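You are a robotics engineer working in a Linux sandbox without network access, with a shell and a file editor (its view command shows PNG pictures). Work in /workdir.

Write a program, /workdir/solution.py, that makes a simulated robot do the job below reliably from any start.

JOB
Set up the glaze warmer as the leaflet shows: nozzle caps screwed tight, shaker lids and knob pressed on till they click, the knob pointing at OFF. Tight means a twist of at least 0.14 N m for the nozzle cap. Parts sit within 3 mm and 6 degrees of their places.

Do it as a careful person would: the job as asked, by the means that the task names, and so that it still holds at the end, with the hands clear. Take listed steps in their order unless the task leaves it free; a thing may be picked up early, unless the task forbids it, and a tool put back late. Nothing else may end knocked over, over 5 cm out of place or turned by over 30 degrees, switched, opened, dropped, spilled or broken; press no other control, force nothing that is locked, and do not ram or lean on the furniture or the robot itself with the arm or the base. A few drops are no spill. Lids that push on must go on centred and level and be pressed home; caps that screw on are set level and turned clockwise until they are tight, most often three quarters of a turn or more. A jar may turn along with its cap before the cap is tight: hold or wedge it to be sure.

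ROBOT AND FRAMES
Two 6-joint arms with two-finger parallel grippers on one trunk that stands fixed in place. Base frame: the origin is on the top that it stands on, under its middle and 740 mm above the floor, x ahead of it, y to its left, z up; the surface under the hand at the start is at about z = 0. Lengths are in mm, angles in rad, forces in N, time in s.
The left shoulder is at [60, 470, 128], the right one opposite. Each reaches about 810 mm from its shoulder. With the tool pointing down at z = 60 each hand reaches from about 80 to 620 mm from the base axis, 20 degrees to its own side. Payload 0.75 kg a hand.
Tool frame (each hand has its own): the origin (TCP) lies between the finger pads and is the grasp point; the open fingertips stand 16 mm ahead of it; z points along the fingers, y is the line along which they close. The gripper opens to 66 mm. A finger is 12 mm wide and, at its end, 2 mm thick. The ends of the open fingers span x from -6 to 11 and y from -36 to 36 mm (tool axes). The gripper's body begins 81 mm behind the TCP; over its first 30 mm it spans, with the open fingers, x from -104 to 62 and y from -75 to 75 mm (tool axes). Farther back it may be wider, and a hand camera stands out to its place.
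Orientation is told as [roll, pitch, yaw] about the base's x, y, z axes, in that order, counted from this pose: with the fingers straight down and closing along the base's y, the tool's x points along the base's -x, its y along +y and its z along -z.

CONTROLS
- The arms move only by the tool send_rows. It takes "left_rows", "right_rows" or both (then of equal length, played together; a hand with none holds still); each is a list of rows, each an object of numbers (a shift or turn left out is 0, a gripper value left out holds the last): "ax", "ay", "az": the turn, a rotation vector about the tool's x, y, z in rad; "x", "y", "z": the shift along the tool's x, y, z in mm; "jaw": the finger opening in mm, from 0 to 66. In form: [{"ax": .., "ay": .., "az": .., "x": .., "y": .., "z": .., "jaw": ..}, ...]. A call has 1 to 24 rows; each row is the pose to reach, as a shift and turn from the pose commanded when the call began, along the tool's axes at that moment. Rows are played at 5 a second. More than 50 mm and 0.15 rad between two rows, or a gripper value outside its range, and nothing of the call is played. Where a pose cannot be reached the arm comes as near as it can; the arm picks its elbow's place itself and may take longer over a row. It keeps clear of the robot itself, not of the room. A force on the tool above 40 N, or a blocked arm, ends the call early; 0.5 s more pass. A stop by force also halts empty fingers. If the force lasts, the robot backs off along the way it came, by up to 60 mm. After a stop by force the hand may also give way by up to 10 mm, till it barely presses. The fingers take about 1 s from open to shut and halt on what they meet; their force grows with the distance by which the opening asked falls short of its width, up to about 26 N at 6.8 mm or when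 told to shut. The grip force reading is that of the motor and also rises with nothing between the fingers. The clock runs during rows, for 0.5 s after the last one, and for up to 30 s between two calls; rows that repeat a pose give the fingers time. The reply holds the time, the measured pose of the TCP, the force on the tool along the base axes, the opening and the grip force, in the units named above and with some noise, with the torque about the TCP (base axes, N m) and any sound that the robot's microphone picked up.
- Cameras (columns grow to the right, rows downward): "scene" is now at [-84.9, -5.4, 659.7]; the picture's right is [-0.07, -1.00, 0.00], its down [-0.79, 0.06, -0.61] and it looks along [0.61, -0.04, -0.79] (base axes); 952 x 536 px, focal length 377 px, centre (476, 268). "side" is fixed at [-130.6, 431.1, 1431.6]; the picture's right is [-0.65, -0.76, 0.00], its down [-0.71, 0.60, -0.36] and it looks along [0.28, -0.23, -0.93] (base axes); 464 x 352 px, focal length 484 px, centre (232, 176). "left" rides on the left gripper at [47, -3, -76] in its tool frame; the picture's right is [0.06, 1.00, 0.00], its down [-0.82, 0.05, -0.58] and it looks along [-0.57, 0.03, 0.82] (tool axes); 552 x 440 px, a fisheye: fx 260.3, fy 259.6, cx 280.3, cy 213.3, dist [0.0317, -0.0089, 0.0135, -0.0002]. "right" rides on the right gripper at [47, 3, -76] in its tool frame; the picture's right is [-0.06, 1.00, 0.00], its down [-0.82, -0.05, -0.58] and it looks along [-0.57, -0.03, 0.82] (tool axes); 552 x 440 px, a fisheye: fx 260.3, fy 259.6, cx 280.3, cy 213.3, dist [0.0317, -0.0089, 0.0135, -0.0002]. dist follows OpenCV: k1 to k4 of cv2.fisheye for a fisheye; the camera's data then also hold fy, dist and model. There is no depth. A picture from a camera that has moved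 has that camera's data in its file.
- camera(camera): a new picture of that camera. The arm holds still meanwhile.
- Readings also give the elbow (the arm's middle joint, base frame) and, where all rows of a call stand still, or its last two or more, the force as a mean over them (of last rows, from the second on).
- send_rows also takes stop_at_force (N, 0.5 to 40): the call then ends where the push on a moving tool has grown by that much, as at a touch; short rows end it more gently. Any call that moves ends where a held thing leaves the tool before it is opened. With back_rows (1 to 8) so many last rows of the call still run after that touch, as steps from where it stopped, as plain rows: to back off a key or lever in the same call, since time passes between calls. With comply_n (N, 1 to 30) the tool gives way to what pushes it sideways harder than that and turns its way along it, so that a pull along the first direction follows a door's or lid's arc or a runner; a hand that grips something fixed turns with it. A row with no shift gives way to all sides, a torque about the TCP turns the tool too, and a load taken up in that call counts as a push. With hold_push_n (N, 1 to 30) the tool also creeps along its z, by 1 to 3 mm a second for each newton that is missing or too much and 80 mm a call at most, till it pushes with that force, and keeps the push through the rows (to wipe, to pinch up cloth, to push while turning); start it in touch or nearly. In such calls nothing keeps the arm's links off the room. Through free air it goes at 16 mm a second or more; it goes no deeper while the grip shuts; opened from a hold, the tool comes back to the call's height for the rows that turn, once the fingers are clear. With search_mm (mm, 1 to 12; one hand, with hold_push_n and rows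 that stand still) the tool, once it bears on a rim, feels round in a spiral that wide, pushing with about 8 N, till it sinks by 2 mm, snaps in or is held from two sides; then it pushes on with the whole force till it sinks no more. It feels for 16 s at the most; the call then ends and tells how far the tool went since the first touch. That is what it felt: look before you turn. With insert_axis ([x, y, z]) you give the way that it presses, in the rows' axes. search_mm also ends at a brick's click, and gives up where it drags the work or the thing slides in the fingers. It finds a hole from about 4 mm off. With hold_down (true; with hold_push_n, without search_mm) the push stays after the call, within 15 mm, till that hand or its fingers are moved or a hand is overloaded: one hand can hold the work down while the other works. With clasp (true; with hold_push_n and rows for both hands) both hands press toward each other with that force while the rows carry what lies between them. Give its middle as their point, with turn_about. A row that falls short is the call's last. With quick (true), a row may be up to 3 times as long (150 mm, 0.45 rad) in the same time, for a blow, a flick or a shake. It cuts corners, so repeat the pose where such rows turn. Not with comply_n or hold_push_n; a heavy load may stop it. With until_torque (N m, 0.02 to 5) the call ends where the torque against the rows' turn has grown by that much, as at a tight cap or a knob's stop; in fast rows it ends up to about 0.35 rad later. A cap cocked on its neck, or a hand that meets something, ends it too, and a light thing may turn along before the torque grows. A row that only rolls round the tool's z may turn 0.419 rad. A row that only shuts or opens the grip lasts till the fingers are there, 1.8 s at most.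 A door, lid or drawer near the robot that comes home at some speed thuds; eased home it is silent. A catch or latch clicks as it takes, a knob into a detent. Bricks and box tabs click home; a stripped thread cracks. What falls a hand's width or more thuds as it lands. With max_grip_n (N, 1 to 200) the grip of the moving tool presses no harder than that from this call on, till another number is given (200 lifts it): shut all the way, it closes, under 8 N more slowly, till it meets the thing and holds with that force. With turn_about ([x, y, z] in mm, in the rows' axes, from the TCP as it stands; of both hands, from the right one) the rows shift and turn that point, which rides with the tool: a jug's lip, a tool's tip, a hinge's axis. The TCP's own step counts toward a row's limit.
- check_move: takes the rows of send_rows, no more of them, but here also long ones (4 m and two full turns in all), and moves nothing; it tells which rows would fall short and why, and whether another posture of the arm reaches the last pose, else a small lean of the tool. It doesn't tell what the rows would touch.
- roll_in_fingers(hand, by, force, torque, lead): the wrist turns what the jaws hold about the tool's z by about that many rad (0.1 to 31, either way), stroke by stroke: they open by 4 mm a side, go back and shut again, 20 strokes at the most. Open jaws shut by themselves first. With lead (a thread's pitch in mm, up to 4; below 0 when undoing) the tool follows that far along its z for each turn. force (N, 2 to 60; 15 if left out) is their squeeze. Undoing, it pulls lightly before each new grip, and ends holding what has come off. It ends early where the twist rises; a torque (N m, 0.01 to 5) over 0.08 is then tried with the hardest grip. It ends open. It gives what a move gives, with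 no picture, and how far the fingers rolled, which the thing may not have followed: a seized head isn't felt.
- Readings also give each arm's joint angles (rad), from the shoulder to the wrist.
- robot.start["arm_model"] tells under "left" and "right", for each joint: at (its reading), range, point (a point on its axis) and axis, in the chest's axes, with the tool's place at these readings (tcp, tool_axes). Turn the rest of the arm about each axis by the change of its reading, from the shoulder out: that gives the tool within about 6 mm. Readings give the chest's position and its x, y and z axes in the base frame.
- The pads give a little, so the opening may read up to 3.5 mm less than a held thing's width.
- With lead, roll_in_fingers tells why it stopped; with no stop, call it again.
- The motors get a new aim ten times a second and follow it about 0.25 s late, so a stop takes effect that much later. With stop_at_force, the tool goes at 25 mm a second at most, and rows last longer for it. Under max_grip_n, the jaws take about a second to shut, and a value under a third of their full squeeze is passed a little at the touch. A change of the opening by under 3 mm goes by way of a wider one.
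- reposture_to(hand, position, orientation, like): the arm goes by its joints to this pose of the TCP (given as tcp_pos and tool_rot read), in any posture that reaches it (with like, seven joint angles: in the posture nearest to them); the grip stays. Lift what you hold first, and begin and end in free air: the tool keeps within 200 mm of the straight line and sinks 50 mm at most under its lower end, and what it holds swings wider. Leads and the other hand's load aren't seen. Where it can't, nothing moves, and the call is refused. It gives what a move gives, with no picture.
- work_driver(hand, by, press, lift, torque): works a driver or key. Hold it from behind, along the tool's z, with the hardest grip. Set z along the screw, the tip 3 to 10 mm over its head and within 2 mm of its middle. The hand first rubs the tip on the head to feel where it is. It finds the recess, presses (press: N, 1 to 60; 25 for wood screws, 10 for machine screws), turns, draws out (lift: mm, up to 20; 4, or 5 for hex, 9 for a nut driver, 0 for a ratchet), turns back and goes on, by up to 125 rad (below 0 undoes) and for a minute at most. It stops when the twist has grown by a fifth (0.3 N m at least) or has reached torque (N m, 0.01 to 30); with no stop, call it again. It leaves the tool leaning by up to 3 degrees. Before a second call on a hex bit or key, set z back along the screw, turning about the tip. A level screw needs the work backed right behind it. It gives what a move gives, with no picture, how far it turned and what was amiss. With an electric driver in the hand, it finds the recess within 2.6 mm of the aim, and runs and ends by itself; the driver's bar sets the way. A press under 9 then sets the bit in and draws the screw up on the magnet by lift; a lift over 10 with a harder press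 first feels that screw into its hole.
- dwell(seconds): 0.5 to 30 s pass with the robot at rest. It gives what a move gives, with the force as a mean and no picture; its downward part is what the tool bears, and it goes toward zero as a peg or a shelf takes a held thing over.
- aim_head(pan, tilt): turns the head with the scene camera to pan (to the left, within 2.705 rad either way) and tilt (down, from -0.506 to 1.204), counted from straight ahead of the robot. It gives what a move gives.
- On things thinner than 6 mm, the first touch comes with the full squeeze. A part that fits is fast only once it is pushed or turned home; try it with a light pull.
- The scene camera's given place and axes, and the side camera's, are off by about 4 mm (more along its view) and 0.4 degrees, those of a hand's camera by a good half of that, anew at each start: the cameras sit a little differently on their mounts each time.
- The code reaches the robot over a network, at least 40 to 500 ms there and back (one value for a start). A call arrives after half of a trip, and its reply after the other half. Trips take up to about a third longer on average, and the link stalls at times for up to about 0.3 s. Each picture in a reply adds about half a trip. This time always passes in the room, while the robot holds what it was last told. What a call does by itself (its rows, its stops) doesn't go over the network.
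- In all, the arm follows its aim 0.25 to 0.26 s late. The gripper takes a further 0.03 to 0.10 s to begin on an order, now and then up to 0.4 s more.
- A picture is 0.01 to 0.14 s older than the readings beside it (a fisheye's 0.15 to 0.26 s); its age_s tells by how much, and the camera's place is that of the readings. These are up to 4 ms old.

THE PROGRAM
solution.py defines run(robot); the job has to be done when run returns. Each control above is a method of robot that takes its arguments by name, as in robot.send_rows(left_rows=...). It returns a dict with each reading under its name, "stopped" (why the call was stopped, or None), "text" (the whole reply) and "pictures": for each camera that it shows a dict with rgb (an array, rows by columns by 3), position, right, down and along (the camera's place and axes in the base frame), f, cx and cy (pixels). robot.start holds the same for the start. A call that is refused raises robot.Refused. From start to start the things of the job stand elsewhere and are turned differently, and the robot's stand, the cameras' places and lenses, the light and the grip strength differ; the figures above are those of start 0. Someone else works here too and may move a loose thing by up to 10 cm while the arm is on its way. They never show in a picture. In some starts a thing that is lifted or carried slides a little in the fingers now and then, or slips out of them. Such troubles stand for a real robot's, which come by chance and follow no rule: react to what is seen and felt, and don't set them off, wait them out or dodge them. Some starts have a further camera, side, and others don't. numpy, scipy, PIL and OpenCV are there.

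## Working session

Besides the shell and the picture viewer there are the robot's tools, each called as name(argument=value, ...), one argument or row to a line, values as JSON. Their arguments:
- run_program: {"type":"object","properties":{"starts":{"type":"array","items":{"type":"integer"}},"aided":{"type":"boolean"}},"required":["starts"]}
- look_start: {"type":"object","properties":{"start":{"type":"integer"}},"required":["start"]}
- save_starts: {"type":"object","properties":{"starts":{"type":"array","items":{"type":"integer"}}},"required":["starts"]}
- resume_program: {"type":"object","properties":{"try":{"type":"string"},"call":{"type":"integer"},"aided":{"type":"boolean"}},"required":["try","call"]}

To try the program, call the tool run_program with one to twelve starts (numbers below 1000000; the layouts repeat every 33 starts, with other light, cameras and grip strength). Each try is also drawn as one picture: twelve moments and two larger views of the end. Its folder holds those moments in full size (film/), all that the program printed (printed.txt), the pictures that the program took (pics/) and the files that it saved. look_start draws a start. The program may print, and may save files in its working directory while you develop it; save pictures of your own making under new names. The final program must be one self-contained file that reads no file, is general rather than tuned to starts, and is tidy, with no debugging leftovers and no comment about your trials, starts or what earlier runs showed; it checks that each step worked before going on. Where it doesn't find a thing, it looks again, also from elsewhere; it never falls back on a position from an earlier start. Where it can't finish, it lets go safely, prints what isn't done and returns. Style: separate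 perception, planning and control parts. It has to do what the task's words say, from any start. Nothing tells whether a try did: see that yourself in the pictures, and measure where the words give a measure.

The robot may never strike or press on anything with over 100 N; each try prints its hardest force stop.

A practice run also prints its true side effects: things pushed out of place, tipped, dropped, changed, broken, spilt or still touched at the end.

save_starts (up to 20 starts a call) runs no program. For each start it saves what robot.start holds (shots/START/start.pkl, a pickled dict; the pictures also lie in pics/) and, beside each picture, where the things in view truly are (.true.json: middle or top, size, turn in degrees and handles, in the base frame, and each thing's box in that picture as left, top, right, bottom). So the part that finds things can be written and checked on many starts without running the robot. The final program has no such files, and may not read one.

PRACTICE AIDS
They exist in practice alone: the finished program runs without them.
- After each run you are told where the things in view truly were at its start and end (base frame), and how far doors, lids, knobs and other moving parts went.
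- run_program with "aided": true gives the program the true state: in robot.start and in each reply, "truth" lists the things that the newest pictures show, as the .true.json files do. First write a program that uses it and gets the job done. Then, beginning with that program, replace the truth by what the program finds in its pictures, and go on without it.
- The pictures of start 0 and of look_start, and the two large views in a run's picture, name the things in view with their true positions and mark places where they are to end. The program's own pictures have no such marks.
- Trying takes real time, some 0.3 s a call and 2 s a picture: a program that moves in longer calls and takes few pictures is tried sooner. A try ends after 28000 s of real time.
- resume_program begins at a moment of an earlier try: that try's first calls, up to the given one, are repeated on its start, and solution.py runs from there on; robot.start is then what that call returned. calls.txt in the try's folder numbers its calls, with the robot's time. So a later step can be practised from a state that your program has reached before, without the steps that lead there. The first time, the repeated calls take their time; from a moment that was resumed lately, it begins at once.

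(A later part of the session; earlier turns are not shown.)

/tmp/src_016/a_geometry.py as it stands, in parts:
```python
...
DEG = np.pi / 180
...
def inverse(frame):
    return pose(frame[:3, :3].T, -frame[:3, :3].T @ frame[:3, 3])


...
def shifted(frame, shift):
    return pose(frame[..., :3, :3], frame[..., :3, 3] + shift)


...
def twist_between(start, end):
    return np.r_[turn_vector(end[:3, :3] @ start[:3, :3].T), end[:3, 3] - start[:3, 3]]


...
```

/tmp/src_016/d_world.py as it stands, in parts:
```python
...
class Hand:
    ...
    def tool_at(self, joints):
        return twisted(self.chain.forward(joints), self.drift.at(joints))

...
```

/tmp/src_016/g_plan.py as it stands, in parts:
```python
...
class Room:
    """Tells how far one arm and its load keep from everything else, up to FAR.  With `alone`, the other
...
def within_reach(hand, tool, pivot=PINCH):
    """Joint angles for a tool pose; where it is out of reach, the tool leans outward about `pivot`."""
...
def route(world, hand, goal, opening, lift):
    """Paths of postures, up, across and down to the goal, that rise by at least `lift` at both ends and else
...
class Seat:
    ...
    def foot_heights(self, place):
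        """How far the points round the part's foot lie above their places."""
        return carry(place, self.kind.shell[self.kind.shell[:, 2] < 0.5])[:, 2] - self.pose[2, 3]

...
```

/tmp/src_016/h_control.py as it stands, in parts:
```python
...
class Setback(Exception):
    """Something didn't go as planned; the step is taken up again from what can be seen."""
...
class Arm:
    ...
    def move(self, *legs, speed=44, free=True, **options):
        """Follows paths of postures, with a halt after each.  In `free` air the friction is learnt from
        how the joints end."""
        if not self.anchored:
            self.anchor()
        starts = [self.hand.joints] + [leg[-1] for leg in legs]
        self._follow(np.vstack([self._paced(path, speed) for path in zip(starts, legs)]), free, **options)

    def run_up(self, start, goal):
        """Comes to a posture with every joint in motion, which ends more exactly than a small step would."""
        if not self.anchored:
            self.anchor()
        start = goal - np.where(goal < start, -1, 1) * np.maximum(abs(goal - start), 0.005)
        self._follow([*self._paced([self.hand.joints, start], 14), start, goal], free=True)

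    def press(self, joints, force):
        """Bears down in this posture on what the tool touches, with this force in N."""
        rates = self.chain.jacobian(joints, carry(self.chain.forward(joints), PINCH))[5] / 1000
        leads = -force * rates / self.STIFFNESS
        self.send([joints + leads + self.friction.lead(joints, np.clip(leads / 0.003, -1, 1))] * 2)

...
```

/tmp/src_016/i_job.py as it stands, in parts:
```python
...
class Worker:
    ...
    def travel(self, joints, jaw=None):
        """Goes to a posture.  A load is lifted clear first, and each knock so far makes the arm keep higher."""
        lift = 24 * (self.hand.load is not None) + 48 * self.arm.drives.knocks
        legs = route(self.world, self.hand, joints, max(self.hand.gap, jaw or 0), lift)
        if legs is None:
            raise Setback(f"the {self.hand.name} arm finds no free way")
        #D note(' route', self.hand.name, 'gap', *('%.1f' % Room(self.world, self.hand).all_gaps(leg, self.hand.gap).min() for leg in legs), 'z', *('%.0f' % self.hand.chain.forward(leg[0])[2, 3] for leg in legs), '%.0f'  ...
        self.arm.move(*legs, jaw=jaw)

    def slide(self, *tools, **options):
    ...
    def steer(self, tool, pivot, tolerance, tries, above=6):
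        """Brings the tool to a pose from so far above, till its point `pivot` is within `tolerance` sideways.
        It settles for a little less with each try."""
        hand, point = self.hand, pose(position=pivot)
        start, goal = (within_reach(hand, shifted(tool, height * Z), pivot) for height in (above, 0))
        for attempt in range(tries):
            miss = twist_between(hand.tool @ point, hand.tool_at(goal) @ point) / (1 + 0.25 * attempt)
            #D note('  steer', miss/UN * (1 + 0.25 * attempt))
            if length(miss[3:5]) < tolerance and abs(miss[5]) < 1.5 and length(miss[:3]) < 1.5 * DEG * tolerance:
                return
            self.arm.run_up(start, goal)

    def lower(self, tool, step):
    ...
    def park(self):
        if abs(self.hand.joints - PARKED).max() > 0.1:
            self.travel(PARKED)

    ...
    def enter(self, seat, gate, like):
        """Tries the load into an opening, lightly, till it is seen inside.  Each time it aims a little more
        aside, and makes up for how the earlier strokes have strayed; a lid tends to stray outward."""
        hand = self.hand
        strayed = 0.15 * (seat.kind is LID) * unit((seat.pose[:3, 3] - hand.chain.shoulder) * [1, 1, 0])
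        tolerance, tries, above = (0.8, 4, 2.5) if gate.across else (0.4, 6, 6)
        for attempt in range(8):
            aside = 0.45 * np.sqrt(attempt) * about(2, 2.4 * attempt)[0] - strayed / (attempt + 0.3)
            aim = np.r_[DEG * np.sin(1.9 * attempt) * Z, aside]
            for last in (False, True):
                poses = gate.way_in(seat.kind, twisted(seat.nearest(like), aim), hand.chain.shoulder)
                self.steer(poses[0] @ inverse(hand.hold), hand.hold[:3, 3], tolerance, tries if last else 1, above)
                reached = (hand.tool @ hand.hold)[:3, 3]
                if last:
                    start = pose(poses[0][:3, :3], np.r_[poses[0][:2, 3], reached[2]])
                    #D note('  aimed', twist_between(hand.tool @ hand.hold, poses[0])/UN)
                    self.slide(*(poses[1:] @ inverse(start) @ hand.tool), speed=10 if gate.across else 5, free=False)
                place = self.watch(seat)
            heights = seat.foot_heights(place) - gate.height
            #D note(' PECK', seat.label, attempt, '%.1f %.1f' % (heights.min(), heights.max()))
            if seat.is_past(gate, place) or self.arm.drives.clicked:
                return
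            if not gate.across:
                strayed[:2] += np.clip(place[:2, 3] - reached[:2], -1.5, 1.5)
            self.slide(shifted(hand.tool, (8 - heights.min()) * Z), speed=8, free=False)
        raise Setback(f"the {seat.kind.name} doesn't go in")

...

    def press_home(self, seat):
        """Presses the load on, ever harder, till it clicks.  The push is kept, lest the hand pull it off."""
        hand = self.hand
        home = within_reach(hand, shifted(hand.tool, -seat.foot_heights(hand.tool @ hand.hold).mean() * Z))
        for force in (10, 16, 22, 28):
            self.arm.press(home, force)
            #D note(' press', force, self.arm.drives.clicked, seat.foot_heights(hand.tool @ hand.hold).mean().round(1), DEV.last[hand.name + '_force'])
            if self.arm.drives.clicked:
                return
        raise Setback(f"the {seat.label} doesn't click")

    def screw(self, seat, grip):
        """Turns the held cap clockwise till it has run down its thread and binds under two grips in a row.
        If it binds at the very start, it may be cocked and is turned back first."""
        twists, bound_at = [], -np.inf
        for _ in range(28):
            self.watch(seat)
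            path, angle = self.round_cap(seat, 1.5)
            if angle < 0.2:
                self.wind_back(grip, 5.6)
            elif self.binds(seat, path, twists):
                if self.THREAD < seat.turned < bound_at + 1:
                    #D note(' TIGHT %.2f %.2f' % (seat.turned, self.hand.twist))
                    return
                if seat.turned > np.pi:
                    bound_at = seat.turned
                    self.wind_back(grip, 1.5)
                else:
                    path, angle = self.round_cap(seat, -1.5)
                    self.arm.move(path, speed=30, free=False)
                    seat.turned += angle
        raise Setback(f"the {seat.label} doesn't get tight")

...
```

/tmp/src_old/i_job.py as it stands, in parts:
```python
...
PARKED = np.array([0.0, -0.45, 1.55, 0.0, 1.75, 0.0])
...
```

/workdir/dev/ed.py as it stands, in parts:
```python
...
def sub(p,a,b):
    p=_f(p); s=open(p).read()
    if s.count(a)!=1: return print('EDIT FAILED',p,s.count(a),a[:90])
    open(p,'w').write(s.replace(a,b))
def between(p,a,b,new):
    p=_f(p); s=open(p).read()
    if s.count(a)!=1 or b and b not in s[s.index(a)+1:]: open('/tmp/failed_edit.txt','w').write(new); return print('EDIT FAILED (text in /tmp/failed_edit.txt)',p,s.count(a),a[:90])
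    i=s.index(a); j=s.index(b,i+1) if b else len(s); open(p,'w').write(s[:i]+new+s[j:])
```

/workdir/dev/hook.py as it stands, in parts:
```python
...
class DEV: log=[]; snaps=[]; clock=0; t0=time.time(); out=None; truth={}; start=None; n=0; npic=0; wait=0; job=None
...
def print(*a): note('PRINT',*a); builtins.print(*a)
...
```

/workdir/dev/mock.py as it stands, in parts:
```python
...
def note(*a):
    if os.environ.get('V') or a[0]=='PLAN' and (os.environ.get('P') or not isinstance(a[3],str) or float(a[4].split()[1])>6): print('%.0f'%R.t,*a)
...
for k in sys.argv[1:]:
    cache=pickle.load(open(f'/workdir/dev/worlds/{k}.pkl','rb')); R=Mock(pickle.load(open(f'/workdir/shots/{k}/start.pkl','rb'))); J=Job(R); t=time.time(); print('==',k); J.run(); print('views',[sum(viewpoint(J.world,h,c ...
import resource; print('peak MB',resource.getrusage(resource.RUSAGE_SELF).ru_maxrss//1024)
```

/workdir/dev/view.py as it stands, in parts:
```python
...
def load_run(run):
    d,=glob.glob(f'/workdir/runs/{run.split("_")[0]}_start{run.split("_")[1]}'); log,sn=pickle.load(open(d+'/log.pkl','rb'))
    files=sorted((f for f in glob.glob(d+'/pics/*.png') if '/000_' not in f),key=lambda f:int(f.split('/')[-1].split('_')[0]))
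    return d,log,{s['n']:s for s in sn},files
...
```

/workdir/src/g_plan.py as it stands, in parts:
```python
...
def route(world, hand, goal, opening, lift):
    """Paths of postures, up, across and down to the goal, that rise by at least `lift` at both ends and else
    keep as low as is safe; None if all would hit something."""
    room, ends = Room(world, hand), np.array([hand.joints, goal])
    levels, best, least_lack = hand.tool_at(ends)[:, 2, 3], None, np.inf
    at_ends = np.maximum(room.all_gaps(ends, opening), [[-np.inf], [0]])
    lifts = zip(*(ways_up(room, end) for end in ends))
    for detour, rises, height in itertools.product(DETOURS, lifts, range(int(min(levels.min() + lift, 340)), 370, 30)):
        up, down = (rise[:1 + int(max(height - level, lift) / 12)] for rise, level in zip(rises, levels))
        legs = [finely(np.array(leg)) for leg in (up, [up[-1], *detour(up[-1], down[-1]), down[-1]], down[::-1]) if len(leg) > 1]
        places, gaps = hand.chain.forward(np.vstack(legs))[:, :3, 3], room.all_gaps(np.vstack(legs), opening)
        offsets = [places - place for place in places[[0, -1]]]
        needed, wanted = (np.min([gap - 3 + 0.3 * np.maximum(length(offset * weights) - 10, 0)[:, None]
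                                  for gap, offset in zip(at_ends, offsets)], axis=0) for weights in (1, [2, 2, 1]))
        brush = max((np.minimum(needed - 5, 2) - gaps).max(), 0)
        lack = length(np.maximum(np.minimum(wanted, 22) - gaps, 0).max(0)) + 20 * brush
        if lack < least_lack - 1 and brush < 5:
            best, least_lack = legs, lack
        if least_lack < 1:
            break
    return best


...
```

```bash
cd /workdir && awk '$1>=598 && $1<=622' runs/016_start57/notes.txt | cut -c1-260; grep -n "^ *60[5-9]\b\|^ *61[0-3]\b" runs/016_start57/calls.txt | cut -c1-400
```

```text
598 1090    look r [-0.1 -0.1  0.2  0.9 -0.4 -0.7] sd [0.0 0.0 0.0 0.2 0.2 0.1] warm0.75 shak0.91 shak0.84 ther0.86 nozz0.70 pand0.85 wellnan 
598 1090    pic 165 shaker lid true [  22.0 -205.0   20.0] tilt 0 yaw -90.0 est-true [ 1.7 -1.1  0.3] tilt 0.2
599 1092   mv r 6 dq [   8.7  175.0   28.7    7.1 -205.4    1.7] miss [-1.3  3.2 -0.2  2.5  1.3 -3.4] lead [ 4.6 -4.2  1.7 -3.7 -4.4  9.2] ++++-0 free F10
600 1092    look r [ 0.5 -0.1  0.8  1.3 -2.2 -0.9] sd [0.1 0.0 0.1 0.3 0.2 0.1] warm0.81 shak0.86 shak0.75 thernan pandnan wellnan 
600 1092    pic 166 shaker lid true [  22.0 -205.0   20.0] tilt 0 yaw -90.0 est-true [ 2.2 -2.5  0.3] tilt 0.3
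600 1092   steer [-0.4 -0.0 -0.8  0.1  0.1  1.2]
601 1095  gap 41.8 43.0 0.0
601 1095  route right gap -0.1 25.0 25.0 z 30 221 230 146 top 248
603 1102   mv r 27 dq [  496.2   570.1 -1342.3   -29.9   770.5    60.0] miss [ 3.4 -5.9 13.4 -8.5 -6.8  4.7] lead [  1.2 -46.8 -11.8   5.5   2.6  -3.6] +-+0-- free F31
604 1102    load 0.87 [ 0.2  0.4  0.7  0.7  0.0 -0.4] 0.87 [ 0.2  0.6  0.7  0.8  0.0 -0.5]
604 1102    look r [0.1 0.1 0.2 0.5 0.2 0.1] sd [0.0 0.0 0.0 0.1 0.1 0.1] warm0.88 red 0.85 nozz0.64 yell0.89 stra0.90 well0.81 choc0.78 
604 1102    pic 167 shaker lid true [-54.0  99.0 135.0] tilt 0 yaw -63.0 est-true [ 1.0 -1.5  0.9] tilt 0.6
604 1102   steer [  0.5   0.2   0.7   0.5   0.4 -18.2]
605 1105   mv r 5 dq [ -5.4  -5.8  72.7  13.7 -73.3 -19.8] miss [ 1.0 -1.1  6.7 -3.6 -2.6 -1.4] lead [-1.4 -7.9 -6.5  0.5 -0.8 -1.1] -+++-- free F21
606 1105    load 0.79 [-0.1  0.4 -0.1  0.7  0.1 -0.4] 0.80 [-0.1  0.5 -0.1  0.7  0.0 -0.5]
606 1105    look r [ 0.2 -0.1  0.1  0.1  0.0  0.9] sd [0.0 0.1 0.0 0.1 0.1 0.1] warm0.88 red 0.86 yell0.89 stra0.92 well0.86 choc0.82 
606 1105    pic 168 shaker lid true [-53.0  99.0 114.0] tilt 0 yaw -62.0 est-true [ 0.4 -1.6  3.3] tilt 0.2
606 1105   steer [ 0.0  0.2 -1.1  0.0  0.4  0.6]
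607 1107   mv r 5 dq [ 1.1  2.3 -6.2 -3.0  4.0 21.4] miss [-0.7 -0.1 -4.6  1.0  0.3 -0.8] lead [ -0.6 -10.4   4.0  -0.8  -3.8  -0.8] -+++-- free F8
607 1107   steer [-0.2  0.0 -0.0 -0.5 -0.8 -1.6]
608 1109   mv r 5 dq [ 0.7  0.1  4.6 -1.0 -0.3  0.8] miss [ 1.1 -4.5 16.3 -1.5 -4.0  3.2] lead [ -2.0  -4.9 -16.5   1.2   1.3  -4.4] -+++-- free F9
608 1109   steer [ 0.4 -0.1  0.1  1.3  2.3  2.9]
609 1110   mv r 5 dq [ -1.1   4.5 -16.3   1.5   4.0  -3.2] miss [-0.3 -3.5  6.9 -0.7 -3.1  1.7] lead [-1.1 -6.8 -8.4  1.1 -0.7 -4.2] -+++-- free F8
609 1110   steer [ 0.0  0.0  0.1 -0.0  0.8  0.2]
610 1112   mv r 5 dq [ 0.3  3.5 -6.9  0.7  3.1 -1.7] miss [ 2.3 -0.6 -2.7 -3.0 -1.3  3.0] lead [-3.6 -9.5  0.7  3.7 -2.3 -6.3] -+++-- free F16
610 1112   steer [-0.2  0.2  0.0  0.4 -1.1 -1.3]
611 1113   mv r 5 dq [-2.3  0.6  2.7  3.0  1.3 -3.0] miss [  1.3   4.4 -15.8  -2.9   8.2   2.6] lead [ -3.5 -13.8  14.0   4.8 -10.9  -7.1] -+++-- free F7
611 1113   steer [-0.1  0.2  0.1 -0.4 -1.5 -2.5]
612 1115   mv r 4 dq [-1.3 -4.4 15.8  2.9 -8.2 -2.6] miss [  3.5  11.1 -24.8  -3.5   5.0   4.6] lead [ -6.2 -19.5  24.0   6.6  -8.3 -10.1] -+++-- free F6
612 1115   aimed [-0.4  0.3  0.0 -0.2 -4.2 -1.9]
613 1116   mv r 4 dq [ -0.5   1.7  47.0   1.2 -48.5  -2.0] miss [ -3.3   0.1 -11.5   5.8  -2.5  -4.6] lead [-2.4 -8.9 12.3 -1.6  0.7 -2.6] 00+0-0 touch F22
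614 1116    load 0.56 [ 0.3  2.3 -0.0  2.5 -0.1  1.5] 0.71 [ 0.8  8.6 -0.0  1.8 -0.1  1.0]
614 1116    look r [-0.2  0.1  0.0 -0.0 -0.3 -1.2] sd [0.0 0.1 0.0 0.1 0.1 0.1] warm0.86 red 0.85 yell0.87 stra0.93 well0.82 choc0.81 
614 1116    pic 169 shaker lid true [-51.0 106.0 108.0] tilt 19 yaw -62.0 est-true [ 0.5 -1.7 -2.2] tilt 7.2
614 1116  PECK lid of the red shaker 0 -8.8 -3.4
615 1118  press 10 False 0.8 [6.5, 16.8, 18.6]
616 1119  press 16 False -2.7 [5.2, 14.1, 20.2]
617 1120  press 22 False -13.7 [3.4, 10.2, 18.9]
618 1121  press 28 False -14.1 [5.7, 19.9, 28.1]
618 1121 PRINT in mount <run_path>.Setback: the lid of the red shaker doesn't click
618 1121 PRINT the lid of the red shaker doesn't click
619 1121    load 0.38 [-0.2 -2.0  0.0  0.2  0.1  1.4] 0.76 [ -3.3 -24.2  -0.0   2.8   1.3  23.8]
619 1121    look r [ 0.0  0.2 -0.1  0.1  0.4  0.2] sd [0.0 0.1 0.0 0.1 0.1 0.1] warm0.85 yell0.89 red 0.23 stra0.96 well0.88 choc0.84 
619 1121    look r [ 0.0  0.2 -0.1  0.1  0.4  0.2] sd [0.0 0.1 0.0 0.1 0.1 0.1] warm0.85 yell0.90 stra0.96 well0.88 choc0.84 
619 1121    pic 170 shaker lid true [-53.0 102.0 108.0] tilt 18 yaw -62.0 est-true [ -0.9  -6.3 -42.0] tilt 14.2
619 1121 PLAN shaker lid right [130.0   0.0   0.0] cost 0.1 lean 14 3 [274.8  74.1  66.0]
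619 1121  route right gap -8.9 21.1 20.0 z 100 173 170 62 top 173
620 1134   mv r 21 dq [ 264.8 -185.6  441.8  -77.9  -17.8   58.5] miss [ -4.7  -3.3   4.9   3.8  -4.2 -11.9] lead [ 5.6 -4.0 -4.2 -4.6  2.4 10.7] +++--+ free F5
621 1134    load 0.31 [-0.5 -2.4  0.0 -0.2  0.5  1.4] 0.56 [ -0.6 -23.7  -0.8  -7.6   0.4  32.6]
621 1134    look r [ 0.1  0.9 -0.4  0.8  0.5  3.9] sd [0.1 0.2 0.1 0.4 0.2 0.3] warm0.81 yell0.84 
621 1134    pic 171 shaker lid true [-199.0   38.0   69.0] tilt 29 yaw -47.0 est-true [  2.9 -11.8 -70.3] tilt 24.0
621 1134   steer [-22.8   2.1  -1.3  -3.0  -7.7  17.6]
622 1138   mv r 13 dq [  -3.3  492.3 -902.2   11.3  813.1  -25.9] miss [  0.1   5.3 -11.6  -0.4   2.9  -2.4] lead [ -2.6 -13.7  -5.1  -4.0   5.7  -4.0] -+--+- free F20
605:605 1104.7 s send_rows
606:606 1104.8 s camera
607:607 1107.0 s send_rows
608:608 1108.6 s send_rows
609:609 1110.2 s send_rows
610:610 1111.7 s send_rows
611:611 1113.3 s send_rows
612:612 1114.7 s send_rows
613:613 1116.0 s send_rows
```

```bash
cd /workdir && cat src/d_world.py; cat /tmp/k2.py; cat dev/state.py
```

```text
# ======================================================================================
# Perception: what is known of the hands and of the table
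# ======================================================================================

class Drift:
    """How far a tool truly lies from where its motors read it, as a twist that varies smoothly with
    the joint angles: a Gaussian process that learns from the hand's pictures."""
    FRAMES = ((1.2 * DEG, 3), (1.8 * DEG, 4), (1.5 * DEG, 2), (1.2 * DEG, 1.5))
    RIPPLES = ((0.9, 0.8 * DEG, 4.0), (0.15, 0.12 * DEG, 0.6))
    WEIGHTS = np.array([0.7, 1, 1, 1, 1, 0.35])
    MEMORY = 70

    def __init__(self, chain):
        self.chain = chain
        self.joints, self.rows, self.values = np.zeros((0, 6)), np.zeros((0, 6, 6)), np.zeros((0, 6))
        self.pulls, self.steady, self.precision = np.zeros((0, 6)), np.zeros(6 * len(self.FRAMES)), np.zeros((0, 0))
        self.latest = np.zeros(6)

    def _basis(self, joints):
        """Twists that are constant in the base, the turret, the wrist and the tool."""
        tool = self.chain.forward(joints)[..., :3, :3]
        frames = (np.eye(3), about(2, self.chain.sense * joints[..., 0]),
                  tool @ about(2, -self.chain.sense * joints[..., 5]), tool)
        basis = np.zeros(joints.shape + (6 * len(frames),))
        for k, (frame, (turns, shifts)) in enumerate(zip(frames, self.FRAMES)):
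            basis[..., :3, 6 * k:6 * k + 3], basis[..., 3:, 6 * k + 3:6 * k + 6] = turns * frame, shifts * frame
        return basis

    def _ripples(self, first, second):
        square = cdist(first * self.WEIGHTS, second * self.WEIGHTS, "sqeuclidean")
        return [(np.exp(-0.5 * square / width ** 2), spread(turns, shifts)) for width, turns, shifts in self.RIPPLES]

    def _covariance(self, first, second):
        steady = self._basis(first).reshape(-1, len(self.steady)) @ self._basis(second).reshape(-1, len(self.steady)).T
        return steady + sum(np.kron(near, size) for near, size in self._ripples(first, second))

    def _noise(self, joints):
        jacobian = 0.0005 * self.chain.jacobian(joints)
        return jacobian @ jacobian.T + spread(0.02 * DEG, 0.1)

    def at(self, joints):
        flat = joints.reshape(-1, 6)
        ripple = sum(near @ self.pulls @ size for near, size in self._ripples(flat, self.joints))
        nearness = np.exp(-0.5 * cdist(flat, self.joints[-1:], "sqeuclidean") / 0.4 ** 2).sum(1, keepdims=True)
        return (self._basis(flat) @ self.steady + ripple + nearness * self.latest).reshape(joints.shape)

    def doubt(self, joints):
        link = self._covariance(joints[None], self.joints)
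        return self._covariance(joints[None], joints[None]) + self._noise(joints) - link @ self.precision @ link.T

    def learn(self, joints, before, after):
        """Takes in what a picture added: `before` and `after` are the twist's mean and covariance."""
        scale = np.r_[[DEG] * 3, 1, 1, 1]
        old, new = (np.linalg.inv(doubt / np.outer(scale, scale)) for _, doubt in (before, after))
        gains, axes = np.linalg.eigh(new - old)
        gains = np.sqrt(np.maximum(gains, 1e-4))
        rows = gains[:, None] * axes.T / scale
        value = rows @ before[0] + np.where(gains > 0.02, axes.T @ new @ ((after[0] - before[0]) / scale) / gains, 0)
        keep = np.flatnonzero((length((self.joints - joints) * self.WEIGHTS) > 0.02)
                              | (length(self.rows[:, :, 3:]).sum(1) > 3 * length(rows[:, 3:]).sum()))
        if len(keep) >= self.MEMORY:
            apart = cdist(self.joints[keep], self.joints[keep]) + 9 * np.tri(len(keep))
            keep = np.delete(keep, apart[:-8].min(1).argmin())
        self.joints, self.rows, self.values = (np.r_[known[keep], [fresh]] for known, fresh in
                                               ((self.joints, joints), (self.rows, rows), (self.values, value)))
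        rows = block_diag(*self.rows)
        prior = self._covariance(self.joints, self.joints) + block_diag(*map(self._noise, self.joints))
        gain = np.linalg.solve(rows @ prior @ rows.T + np.eye(len(rows)), rows).T
        self.precision, self.pulls = gain @ rows, (gain @ self.values.ravel()).reshape(-1, 6)
        self.steady = np.einsum("nij,ni->j", self._basis(self.joints), self.pulls)
        self.latest = self.latest + after[0] - self.at(joints)


def box_points(box, pitch):
    """Points on the surface of a box (x0, x1, y0, y1, z0, z1)."""
    ends = np.reshape(box[:6], (3, 2))
    points = lattice(*(np.linspace(a, b, int(np.ceil((b - a) / pitch)) + 1) for a, b in ends))
    return points[((points == ends[:, 0]) | (points == ends[:, 1])).any(1)]


class Hand:
    """An arm as it is read and as it truly stands, and what it holds.  `hold` is the load's pose in
    the tool's frame as last seen, `seized` the one in which it was gripped or to which it has slid."""
    LINK_RADII = np.repeat([40, 38, 44], [8, 8, 3])

    def __init__(self, name, start):
        self.name = name
        self.chain = Chain(np.add(start["chest position"], start["arm_model"][name]["point"][1]))
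        self.drift = Drift(self.chain)
        self.load, self.hold, self.seized = None, np.eye(4), np.eye(4)
        self.read(start)
        self.mount = self.told_mount = inverse(self.chain.forward(self.joints)) @ camera_pose(start["pictures"][name])

    def read(self, reply):
        """Takes in a reply's readings; the tool's pose sharpens the coarse joint angles."""
        roll, pitch, yaw = reply[f"{self.name}_tool_rot"]
        reading = pose(about(2, yaw) @ about(1, pitch) @ about(0, roll) @ DOWN, reply[f"{self.name}_tcp_pos"])
        joints = np.delete(reply[f"{self.name}_joint angles"], 2)
        weights = np.repeat([1 / 0.0004, 1 / 0.12], 3)
        rows = self.chain.jacobian(joints) * weights[:, None]
        miss = twist_between(self.chain.forward(joints), reading) * weights
        self.joints = joints + np.linalg.solve(rows.T @ rows + np.eye(6) / 0.001 ** 2, rows.T @ miss)
        self.gap = reply[f"{self.name}_finger_gap"]
        self.twist = -reading[:3, 2] @ reply[f"{self.name}_torque"]

    def take_hold(self, part, seen):
        """Notes that the fingers hold a part at about the pose `seen`; they square it to their pads."""
        holds = [nearest_spin(part.kind, inverse(grip.pose), seen) for grip in part.kind.grips]
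        moves = [twist_between(pose(position=PINCH), seen @ inverse(hold) @ pose(position=PINCH)) for hold in holds]
        best = np.argmin(length(moves * np.repeat([60, 1], 3)))
        hold = shifted(turned_about(holds[best], moves[best][1] * Y, PINCH), moves[best][3:] * [1, 0, 1])
        self.load, self.hold, self.seized, part.seated = part, hold, hold.copy(), False

    def tool_at(self, joints):
        return twisted(self.chain.forward(joints), self.drift.at(joints))

    @property
    def tool(self):
        return self.tool_at(self.joints)

    def joints_for(self, tools, rounds=3):
        """The joint readings at which the tool truly has these poses."""
        joints = self.chain.solve(tools)
        for _ in range(rounds):
            joints = self.chain.solve(twisted(tools, -self.drift.at(np.maximum(joints, self.chain.LOW))))
        return joints

    def link_balls(self, joints):
        """Middles of the balls, of LINK_RADII, that enclose the arm up to the gripper's motor."""
        tool, axes, places = self.chain.links(joints)
        shoulder, elbow, wrist = (places[..., k, None, :] for k in (1, 2, 3))
        upper = elbow - shoulder
        crank = 0.96 * upper - 0.19 * cross(axes[..., 1, None, :], upper)
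        shares = np.linspace(0, 1, 8)[:, None]
        return np.concatenate([shoulder + (0.1 + 0.9 * shares) * crank, elbow + shares * (wrist - elbow),
                               wrist + shares[1:4] * 105 * tool[..., None, :3, 2]], axis=-2)


class Thing(Body):
    """One of the things on the table.  It is `known` once it has been seen, until it is missed."""

    def __init__(self, kind, place=None):
        super().__init__(kind.solids, np.eye(4) if place is None else place)
        self.kind, self.known, self.seated, self.support = kind, place is not None, False, np.nan

    @property
    def centre(self):
        return carry(self.pose, self.kind.centre)


class World:
    """The warmer, the things round it and the two hands.  The kinds that are `astray` have been lost before."""

    def __init__(self, start):
        self.hands = [Hand(name, start) for name in ("left", "right")]
        self.warmer, self.leaflet = Thing(WARMER), Thing(LEAFLET)
        self.parts = [Thing(kind) for kind in (INSERT, PLATE, *BOTTLES, *SHAKERS, KNOB, THERMOMETER, *[CAP, LID] * 3)]
        self.astray = set()
        self.robot = Body([lathe([(radius, 0, UNKNOWN), (radius, top, UNKNOWN), (0, top, UNKNOWN)], (x, y, 0), 3, 500)
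                           for x, y, radius, top in ROBOT_POSTS], np.eye(4))

    def other(self, hand):
        return self.hands[1 - self.hands.index(hand)]

    def holder(self, part):
        return next((hand for hand in self.hands if hand.load is part), None)

    def standing(self):
        """The parts whose place is known and that no hand holds."""
        return [part for part in self.parts if part.known and not self.holder(part)]

    def scenery(self):
        return [thing for thing in (self.warmer, self.leaflet) if thing.known] + self.standing() + [self.robot]

    def ground(self, points):
        """The height of whatever would bear a thing at these points."""
        height = np.zeros(points.shape[:-1])
        if self.warmer.known:
            local = carry(inverse(self.warmer.pose), points)
            for box in WARMER.bounds[:GROUND_BOXES]:
                height[footprint_distance(local, box) < 0] = box[5]
        return height

    def lowered(self, kind, poses):
        """The poses, moved up or down till the thing touches the ground."""
        points = carry(poses, kind.outside)
        return shifted(poses, (self.ground(points) - points[..., 2]).max(-1)[..., None] * Z)

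    def rests(self, kind):
        """The ways in which such a thing may lie.  One that has gone astray may have landed on its head."""
        return kind.rests + [DOWN] * (kind.flat_topped and kind in self.astray)

    def confine(self, part):
        """Keeps a seated part upright, and its top within the play of its berth in the warmer."""
        foot, top, play = BERTHS[part.kind]
        berth = carry(self.warmer.pose, np.array(foot))
        offset = np.clip(carry(part.pose, top * Z) - top * Z - berth, np.negative(play), play)
        part.pose = pose(about(2, heading(part.pose[:3, 0])), berth + offset)

    def nearest_rest(self, kind, place):
        """The pose nearest to this one in which the thing lies flat."""
        up = place[2, :3]
        spins = about(2, [-heading(-up)]) if kind.folds == ROUND else kind.spins[:, :3, :3]
        ups = np.array([(rest @ spin)[2] for rest in self.rests(kind) for spin in spins])
        level = turned_about(place, swing(place[:3, :3] @ ups[(ups @ up).argmax()], Z), carry(place, kind.centre))
        return self.lowered(kind, level)
import sys; sys.path.insert(0,'dev')
from state import *
np.set_printoptions(precision=1,suppress=True,linewidth=220)
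W,h,p=world_at('016_34',145)
d,log,sn,files=load_run('016_34')
R=Room(W,h); N=len(R.obstacles)
names=[]
for f,b in R.obstacles:
    t=[t for t in (W.warmer,W.leaflet,*W.parts) if t.pose is f]; names.append((t[0].kind.name if t else 'robot')+str(np.round(b[:6])))
cols=['link '+n for n in names[:-R.own_foot]]+['body '+n for n in names]+['foot']+['finger '+n for n in names]
for n in (145,146):
    if n==146: h.read(log[146][2])
    print(n,'joints',h.joints*10,'gap',h.gap,'tcp',h.tool[:3,3],'z',h.tool[:3,2])
    for shape in ((0, 0), (0.4, 24), (0.9, 24), (1.1, 0)):
        way=rising(h,h.joints,*shape); G=R.all_gaps(way,h.gap); print(shape)
        for c in np.flatnonzero(G.min(0)<8): print('   ',cols[c],G[:22,c].round(0))
"""world as it was after a look"""
from view import *
UN=np.r_[DEG,DEG,DEG,1,1,1]
def world_at(run,n):
    d,log,sn,files=load_run(run); p,s,parts,w=snap(run,n); W=World(log[0][2]); W.parts=parts; W.warmer=w; W.leaflet=Thing(LEAFLET,s['leaflet'])
    for t,q in zip(parts,s['parts']): t.doubt=q[3]
    m=[r for _,_,r in log[:n] if 'left_tcp_pos' in r][-1]
    for h in W.hands: h.read(m)
    h=W.hands[s['cam']=='right']; h.mount=s['mount']; h.hold=s['hold']; h.seized=s['seized']; h.load=None if s['load'] is None else parts[s['load']]
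    h.drift.learn(h.joints,(np.zeros(6),spread(3*DEG,10)),(twist_between(h.chain.forward(h.joints),p.pose@inverse(h.mount)),spread(.1*DEG,.2)))
    return W,h,p
```

```bash
cd /workdir && cat > /tmp/k3.py <<'E'
import sys; sys.path.insert(0,'dev')
from state import *
np.set_printoptions(precision=1,suppress=True,linewidth=220)
d,log,sn,files=load_run('016_57')
for n in range(603,614):
    name,args,rep=log[n]
    print(n,name,rep.get('clock'),rep.get('right_joint angles'),rep.get('right_tcp_pos'))
    for r in args.get('right_rows',[])[-6:]:
        print('     ',np.array([r[k] for k in 'x y z'.split()]),np.array([r[k] for k in 'ax ay az'.split()])*1e3)
    print('    ',rep['text'][:200].replace('\n',' | '))
E
OMP_NUM_THREADS=1 python3 /tmp/k3.py; grep -n "class Chain" -A75 src/a_geometry.py
```

```text
603 send_rows 1102.4 [1.182, 0.696, 0.0, 0.815, 0.049, 1.382, -0.035] [273.3, 76.7, 144.6]
      [-71.8 158.9  54.1] [ -74.1  -11.  -256.5]
      [-64.3 157.6  76. ] [ -68.9   42.5 -255.9]
      [-62.2 157.3  80.5] [ -72.4    4.7 -256.4]
      [-57.8 156.6  98. ] [ -72.     4.5 -254.2]
      [-55.5 157.2 106.2] [ -76.7    4.9 -252.4]
      [-55.5 157.2 106.2] [ -76.7    4.9 -252.4]
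     clock: 1102.4 | left_tcp_pos: [304.9, 471.4, 371.4] | left_tool_rot: [0.003, -0.304, 0.005] | left_force: [-0.2, 0.2, 0.3] | left_torque: [0.06, 0.0, -0.01] | left_finger_gap: 53.6 | left_gripper_force: 0.1 | left_
604 camera None None None
     taken
605 send_rows 1104.7 [1.178, 0.689, 0.0, 0.894, 0.059, 1.307, -0.056] [274.0, 76.2, 124.7]
      [ 2.  -1.1  4.9] [ 4.6 -5.3 -5.7]
      [ 2.9 -0.5  9.5] [  0.9 -11.1 -11.1]
      [ 2.9 -0.5  9.5] [  0.9 -11.1 -11.1]
      [12.2 -5.2 42.6] [-3.3 36.7 -4.4]
      [12.2 -5.2 42.6] [-3.3 36.7 -4.4]
     clock: 1104.7 | left_tcp_pos: [304.9, 471.4, 371.4] | left_tool_rot: [0.003, -0.304, 0.005] | left_force: [-0.2, 0.3, 0.4] | left_torque: [0.0, 0.03, 0.0] | left_finger_gap: 53.6 | left_gripper_force: 0.2 | left_jo
606 camera None None None
     taken
607 send_rows 1107.0 [1.178, 0.691, 0.0, 0.883, 0.058, 1.311, -0.035] [274.6, 77.3, 126.9]
      [ -8.7   3.7 -32.7] [  8.5 -49.9   5.3]
      [ -9.8   4.9 -37.2] [ 11.2 -52.   14.1]
      [ -9.8   4.9 -37.2] [ 11.2 -52.   14.1]
      [ 0.2  0.1 -0.2] [ 2.8  1.1 18.9]
      [ 0.2  0.1 -0.2] [ 2.8  1.1 18.9]
     clock: 1107.0 | left_tcp_pos: [304.9, 471.4, 371.4] | left_tool_rot: [0.003, -0.304, 0.005] | left_force: [-0.3, 0.4, -0.1] | left_torque: [0.01, -0.02, 0.02] | left_finger_gap: 53.6 | left_gripper_force: 0.1 | lef
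608 send_rows 1108.6 [1.18, 0.688, 0.0, 0.904, 0.054, 1.307, -0.031] [272.8, 74.4, 122.4]
      [ -9.4   3.6 -33.2] [  6.3 -51.8  -3.7]
      [ -9.6   4.9 -36.7] [  8.2 -51.8  -4.6]
      [ -9.6   4.9 -36.7] [  8.2 -51.8  -4.6]
      [0.4 0.1 0.7] [ 0.3  2.2 -0. ]
      [0.4 0.1 0.7] [ 0.3  2.2 -0. ]
     clock: 1108.6 | left_tcp_pos: [304.9, 471.4, 371.4] | left_tool_rot: [0.003, -0.304, 0.005] | left_force: [0.8, 0.8, 0.7] | left_torque: [0.01, -0.01, -0.01] | left_finger_gap: 53.6 | left_gripper_force: 0.0 | left
609 send_rows 1110.2 [1.178, 0.688, 0.0, 0.895, 0.056, 1.307, -0.033] [274.1, 75.9, 125.1]
      [-1.8  2.4 -4.9] [ 5.6 -2.  -0.8]
      [ -4.3   3.4 -10.1] [ 6.8 -7.9 -3.1]
      [ -4.3   3.4 -10.1] [ 6.8 -7.9 -3.1]
      [-0.7 -0.1 -0.9] [-0.4 -3.3 -0.8]
      [-0.7 -0.1 -0.9] [-0.4 -3.3 -0.8]
     clock: 1110.2 | left_tcp_pos: [304.9, 471.4, 371.4] | left_tool_rot: [0.003, -0.304, 0.005] | left_force: [-0.2, 0.5, 0.4] | left_torque: [0.01, 0.02, 0.0] | left_finger_gap: 53.6 | left_gripper_force: 0.0 | left_j
610 send_rows 1111.7 [1.182, 0.691, 0.0, 0.885, 0.054, 1.309, -0.031] [273.7, 77.6, 126.6]
      [ -8.7   3.7 -32.8] [  6.4 -50.9  -3.3]
      [ -9.9   5.  -37.1] [  7.6 -53.2  -5.3]
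      [ -9.9   5.  -37.1] [  7.6 -53.2  -5.3]
      [-0.1  0.1  0. ] [-0.3 -0.1 -0.8]
      [-0.1  0.1  0. ] [-0.3 -0.1 -0.8]
     clock: 1111.7 | left_tcp_pos: [304.9, 471.4, 371.4] | left_tool_rot: [0.003, -0.304, 0.005] | left_force: [-0.5, -0.3, 0.5] | left_torque: [-0.03, 0.0, 0.01] | left_finger_gap: 53.6 | left_gripper_force: 0.0 | left
611 send_rows 1113.3 [1.18, 0.696, 0.0, 0.871, 0.054, 1.319, -0.031] [274.4, 77.9, 127.7]
      [ -9.3   3.9 -33.1] [  6.7 -51.7  -3.7]
      [ -9.6   4.7 -36.8] [  7.2 -51.7  -4.7]
      [ -9.6   4.7 -36.8] [  7.2 -51.7  -4.7]
      [ 0.4 -0.3  0.4] [-1.   1.8 -0. ]
      [ 0.4 -0.3  0.4] [-1.   1.8 -0. ]
     clock: 1113.3 | left_tcp_pos: [304.9, 471.4, 371.4] | left_tool_rot: [0.003, -0.304, 0.005] | left_force: [-0.7, -0.2, 1.1] | left_torque: [-0.01, -0.02, -0.02] | left_finger_gap: 53.6 | left_gripper_force: 0.0 | l
612 send_rows 1114.7 [1.183, 0.703, 0.0, 0.864, 0.052, 1.316, -0.03] [274.3, 80.7, 127.2]
      [ -9.7   5.  -36.6] [  7.4 -52.6  -4.9]
      [ -9.7   5.  -36.6] [  7.4 -52.6  -4.9]
      [ 0.3 -0.1  0.8] [-1.   1.2 -0.1]
      [ 0.3 -0.1  0.8] [-1.   1.2 -0.1]
     clock: 1114.7 | left_tcp_pos: [304.9, 471.4, 371.4] | left_tool_rot: [0.003, -0.304, 0.005] | left_force: [0.6, 0.8, 0.2] | left_torque: [-0.01, 0.0, -0.02] | left_finger_gap: 53.6 | left_gripper_force: 0.0 | left_
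613 send_rows 1116.0 [1.178, 0.705, 0.0, 0.899, 0.059, 1.264, -0.038] [276.3, 83.0, 116.4]
      [-3.9 -0.  -2.1] [  0.5 -17.    1.9]
      [-1.  -0.9  9.1] [ 1.7 -5.8  2.5]
      [ 0.3 -1.2 13.9] [ 2.  -5.8  2.7]
      [ 0.3 -1.2 13.9] [ 2.  -5.8  2.7]
     clock: 1116.0 | left_tcp_pos: [304.9, 471.4, 371.4] | left_tool_rot: [0.003, -0.304, 0.005] | left_force: [0.5, -0.3, 0.4] | left_torque: [0.0, -0.03, 0.04] | left_finger_gap: 53.6 | left_gripper_force: 0.0 | left_
```

```bash
cd /workdir && cat > /tmp/e1.py <<'E'
import sys; sys.path.insert(0,'/workdir/dev')
from ed import *
sub('g_','''keep as low as is safe; None if all would hit something."""
    room, ends = Room(world, hand), np.array([hand.joints, goal])
    levels, best, least_lack = hand.tool_at(ends)[:, 2, 3], None, np.inf
''','''keep as low as is safe, and whether they are free; if none are, they are those that brush things least."""
    room, ends, barred = Room(world, hand), np.array([hand.joints, goal]), 1e4
    levels, best, least_lack = hand.tool_at(ends)[:, 2, 3], None, np.inf
''')
sub('g_','''.max(0)) + 20 * brush
        if lack < least_lack - 1 and brush < 5:
            best, least_lack = legs, lack
        if least_lack < 1:
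            break
    return best
''','''.max(0)) + 20 * brush + barred * (brush > 5)
        if lack < least_lack - 1:
            best, least_lack = legs, lack
        if least_lack < 1:
            break
    return best, least_lack < barred
''')
sub('i_','''and each knock so far makes the arm keep higher."""''','''and each knock so far makes the arm keep higher.
        Where no way is free, it only eases out to its parking place."""''')
sub('i_','''        legs = route(self.world, self.hand, joints, max(self.hand.gap, jaw or 0), lift)
        if legs is None:
            raise''','''        legs, free = route(self.world, self.hand, joints, max(self.hand.gap, jaw or 0), lift)
        if not free and joints is not PARKED:
            self.park()
            raise''')
sub('i_','''        self.arm.move(*legs, jaw=jaw)
''','''        #D if not free: note('PRINT easing out')
        self.arm.move(*legs, jaw=jaw, speed=44 if free else 15)
''')
sub('i_','''It settles for a little less with each try."""''','''It settles for a little less with each try, and tells whether it got there."""''')
sub('i_','''        for attempt in range(tries):
            miss = twist_between(hand.tool @ point''','''        for attempt in range(tries + 1):
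            if attempt:
                self.arm.run_up(start, goal)
            miss = twist_between(hand.tool @ point''')
sub('i_','''1.5 * DEG * tolerance:
                return
            self.arm.run_up(start, goal)
''','''1.5 * DEG * tolerance:
                return True
        return False
''')
sub('i_','''(0.8, 4, 2.5) if gate.across else (0.4, 6, 6)''','''(0.8, 8, 2.5) if gate.across else (0.4, 12, 6)''')
sub('i_','''                self.steer(poses[0] @ inverse(hand.hold), hand.hold[:3, 3], tolerance, tries if last else 1, above)
                reached = (hand.tool @ hand.hold)[:3, 3]
                if last:
''','''                there = self.steer(poses[0] @ inverse(hand.hold), hand.hold[:3, 3], tolerance, tries if last else 1, above)
                reached = (hand.tool @ hand.hold)[:3, 3]
                #D if last and not there: note('PRINT not there')
                if last and there:
''')
between('i_','''    def press_home(self, seat):''','''    def screw(self, seat, grip):''','''    def press_home(self, seat):
        """Presses the load on, ever harder, till it clicks or the fingers slide past it.  The push is kept,
        lest the hand pull it off."""
        hand = self.hand
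        home = within_reach(hand, shifted(hand.tool, -seat.foot_heights(hand.tool @ hand.hold).mean() * Z))
        for force in (10, 16, 20):
            self.arm.press(home, force)
            #D note(' press', force, self.arm.drives.clicked, seat.foot_heights(hand.tool @ hand.hold).mean().round(1), DEV.last[hand.name + '_force'])
            if self.arm.drives.clicked:
                return
            if seat.foot_heights(hand.tool @ hand.hold).mean() < -1.8:
                break
        raise Setback(f"the {seat.label} doesn't click")

''')
E
python3 /tmp/e1.py; grep -n "route(" src/*.py dev/*.py; sed -n '/def press_home/,/def round_cap/p' src/i_job.py | head -24; cat dev/ed.py; grep -h "^[0-9]* [0-9]*  press" runs/01[2-6]_*/notes.txt | awk '{print $4,$5, ($6<-1.8?"deep":"ok")}' | sort | uniq -c
```

```text
src/g_plan.py:152:def route(world, hand, goal, opening, lift):
src/i_job.py:22:        legs, free = route(self.world, self.hand, joints, max(self.hand.gap, jaw or 0), lift)
dev/noway.py:4:def route(world,hand,goal,opening):
dev/t.py:14:        h=T.hand; h.joints=within_reach(h,shifted(part.pose@T.grip,18*Z)); h.load=part; h.hold=inverse(T.grip); path,lack=route(W,h,within_reach(h,shifted(T.release,(T.stop.depth+18)*Z)),T.width); h.load=None; h.joints=PARKED.copy()
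    def press_home(self, seat):
        """Presses the load on, ever harder, till it clicks or the fingers slide past it.  The push is kept,
        lest the hand pull it off."""
        hand = self.hand
        home = within_reach(hand, shifted(hand.tool, -seat.foot_heights(hand.tool @ hand.hold).mean() * Z))
        for force in (10, 16, 20):
            self.arm.press(home, force)
            #D note(' press', force, self.arm.drives.clicked, seat.foot_heights(hand.tool @ hand.hold).mean().round(1), DEV.last[hand.name + '_force'])
            if self.arm.drives.clicked:
                return
            if seat.foot_heights(hand.tool @ hand.hold).mean() < -1.8:
                break
        raise Setback(f"the {seat.label} doesn't click")

    def screw(self, seat, grip):
        """Turns the held cap clockwise till it has run down its thread and binds under two grips in a row.
        If it binds at the very start, it may be cocked and is turned back first."""
        twists, bound_at = [], -np.inf
        for _ in range(28):
            self.watch(seat)
            path, angle = self.round_cap(seat, 1.5)
            if angle < 0.2:
                self.wind_back(grip, 5.6)
            elif self.binds(seat, path, twists):
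import glob
def _f(p): return glob.glob('/workdir/src/'+(p+'m' if p=='b_' else p)+'*.py')[0] if '/' not in p else p
def sub(p,a,b):
    p=_f(p); s=open(p).read()
    if s.count(a)!=1: return print('EDIT FAILED',p,s.count(a),a[:90])
    open(p,'w').write(s.replace(a,b))
def between(p,a,b,new):
    p=_f(p); s=open(p).read()
    if s.count(a)!=1 or b and b not in s[s.index(a)+1:]: open('/tmp/failed_edit.txt','w').write(new); return print('EDIT FAILED (text in /tmp/failed_edit.txt)',p,s.count(a),a[:90])
    i=s.index(a); j=s.index(b,i+1) if b else len(s); open(p,'w').write(s[:i]+new+s[j:])
      2 10 0 deep
      3 10 0 ok
      7 10 1 deep
     89 10 1 ok
      4 10 False deep
      2 10 False ok
      3 10 True deep
     84 10 True ok
      1 16 0 deep
      2 16 0 ok
      1 16 1 deep
      1 16 1 ok
      5 16 False deep
      1 16 False ok
      1 22 0 deep
      2 22 0 ok
      5 22 False deep
      1 22 False ok
      1 28 0 deep
      2 28 0 ok
      5 28 False deep
      1 28 False ok
```

```bash
cd /workdir && cat dev/hook.py; cat dev/view.py; grep -h " aimed " runs/016_*/notes.txt | wc -l
```

```text
# ---------------- development hook
import pickle,time,traceback,builtins,os
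cv2.setNumThreads(1)
np.set_printoptions(precision=1,suppress=True,linewidth=250,floatmode='fixed')
UN=np.r_[DEG,DEG,DEG,1,1,1]
class DEV: log=[]; snaps=[]; clock=0; t0=time.time(); out=None; truth={}; start=None; n=0; npic=0; wait=0; job=None
def note(*a):
    if DEV.out: builtins.print(f'{DEV.n} {DEV.clock:.0f}',*a,file=DEV.out,flush=True)
def print(*a): note('PRINT',*a); builtins.print(*a)
class Proxy:
    def __init__(s,r): s.r=r; s.start=r.start; s.Refused=r.Refused
    def __getattr__(s,n):
        def f(**k):
            t=time.time(); r=getattr(s.r,n)(**k); DEV.wait+=time.time()-t; DEV.n+=1; DEV.clock=r.get('clock',DEV.clock); DEV.npic+=bool(r['pictures'])
            DEV.log.append((n,k,{**r,'pictures':{c:{a:b for a,b in d.items() if a!='rgb'} for c,d in r['pictures'].items()}})); DEV.last=r
            extra=[l for l in r['text'].split('\n') if l and not l.startswith(('clock','left_','right_','chest','head pan','taken','left joints allow','right joints allow','stops so far','hardest press','stopped in'))]
            if extra: note('TEXT',n,' | '.join(extra))
            return r
        return f
def true_of(part):
    W=DEV.job.world; c=[t for t in DEV.last.get('truth',[]) if t['name'].split()[-1]==part.kind.name.split()[-1]]
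    if not c or DEV.origin is None: return ''
    me=carry(inverse(W.warmer.pose),part.centre); t=min(c,key=lambda t:length(me+DEV.origin-t['centre']))
    return f"{part.kind.name} true {np.subtract(t['centre'],DEV.origin)} tilt {t['tilt']} yaw {t['yaw']} est-true {me+DEV.origin-t['centre']} tilt {tilt_of(part.pose)/DEG:.1f}"
_look=Eyes.look
def look(s,hand,focus=(),**k):
    p=_look(s,hand,focus,**k); W=s.world
    if hand.load: hand.load.pose=hand.tool@hand.hold
    for x in ([hand.load] if hand.load else focus): note('   pic',DEV.npic,true_of(x))
    DEV.snaps.append(dict(n=DEV.n,npic=DEV.npic,cam=hand.name,pose=p.pose,doubt=p.doubt,joints=hand.joints,gap=hand.gap,hold=hand.hold,seized=hand.seized,mount=hand.mount,warmer=W.warmer.pose,leaflet=W.leaflet.pose,load=W.parts.index(hand.load) if hand.load else None,focus=[W.parts.index(x) for x in focus],parts=[(x.pose,x.known,x.seated,x.doubt) for x in W.parts]))
    return p
Eyes.look=look
def run(robot):
    DEV.out=open('notes.txt','w'); DEV.start=STARTS.get(tuple(robot.start['left_tcp_pos']))
    pl=[t['centre'] for t in robot.start.get('truth',[]) if t['name']=='well plate']; DEV.origin=np.array([pl[0][0]-45,pl[0][1]-285,0]) if pl else None
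    DEV.log.append(('start',{},{**robot.start,'pictures':{c:{a:b for a,b in d.items() if a!='rgb'} for c,d in robot.start['pictures'].items()}}))
    try: DEV.job=Job(Proxy(robot)); DEV.job.run()
    except Exception: print(traceback.format_exc()[-900:])
    finally:
        pickle.dump((DEV.log,DEV.snaps),open('log.pkl','wb')); print(f'real {time.time()-DEV.t0:.0f} waiting {DEV.wait:.0f} calls {DEV.n} pics {DEV.npic} clock {DEV.clock}')
"""python3 dev/view.py run call[,call..] [crop x0,y0,x1,y1] [scale] [raw]"""
import sys; sys.path.insert(0,'/workdir/dev')
from lib import *
import functools
@functools.cache
def load_run(run):
    d,=glob.glob(f'/workdir/runs/{run.split("_")[0]}_start{run.split("_")[1]}'); log,sn=pickle.load(open(d+'/log.pkl','rb'))
    files=sorted((f for f in glob.glob(d+'/pics/*.png') if '/000_' not in f),key=lambda f:int(f.split('/')[-1].split('_')[0]))
    return d,log,{s['n']:s for s in sn},files
def snap(run,n):
    d,log,sn,files=load_run(run); s=sn[n]; data=dict(log[n][2]['pictures'][s['cam']]); data['rgb']=cv2.imread(files[s['npic']-1])[...,::-1].copy()
    p=Picture(data); p.pose=s['pose']; p.doubt=s['doubt']
    kinds=(INSERT, PLATE, *BOTTLES, *SHAKERS, KNOB, THERMOMETER, *[CAP, LID] * 3)
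    parts=[Thing(k,q[0]) for k,q in zip(kinds,s['parts'])]
    for t,q in zip(parts,s['parts']): t.known,t.seated=q[1:3]
    return p,s,parts,Thing(WARMER,s['warmer'])
if __name__=='__main__':
    a=sys.argv; crop=[int(x) for x in a[3].split(',')] if len(a)>3 and a[3]!='-' else [0,0,552,440]; sc=float(a[4]) if len(a)>4 else 1; mode=a[5] if len(a)>5 else 'd'
    ims=[]
    for n in a[2].split(','):
        run=a[1]
        if ':' in n: run,n=n.split(':')
        p,s,parts,w=snap(run,int(n))
        for m in mode:
            im=draw(p,[w]+[t for t in parts if t.known] if m=='d' else [],sc); im=im[int(crop[1]*sc):int(crop[3]*sc),int(crop[0]*sc):int(crop[2]*sc)].copy(); cv2.putText(im,n,(4,16),0,.55,(0,255,255),2); ims.append(im)
    k=max(1,min(len(ims),1700//ims[0].shape[1])); ims+=[ims[0]*0]*(-len(ims)%k)
    cv2.imwrite('/workdir/v/a.png',np.vstack([np.hstack(ims[i:i+k]) for i in range(0,len(ims),k)]))
336
```

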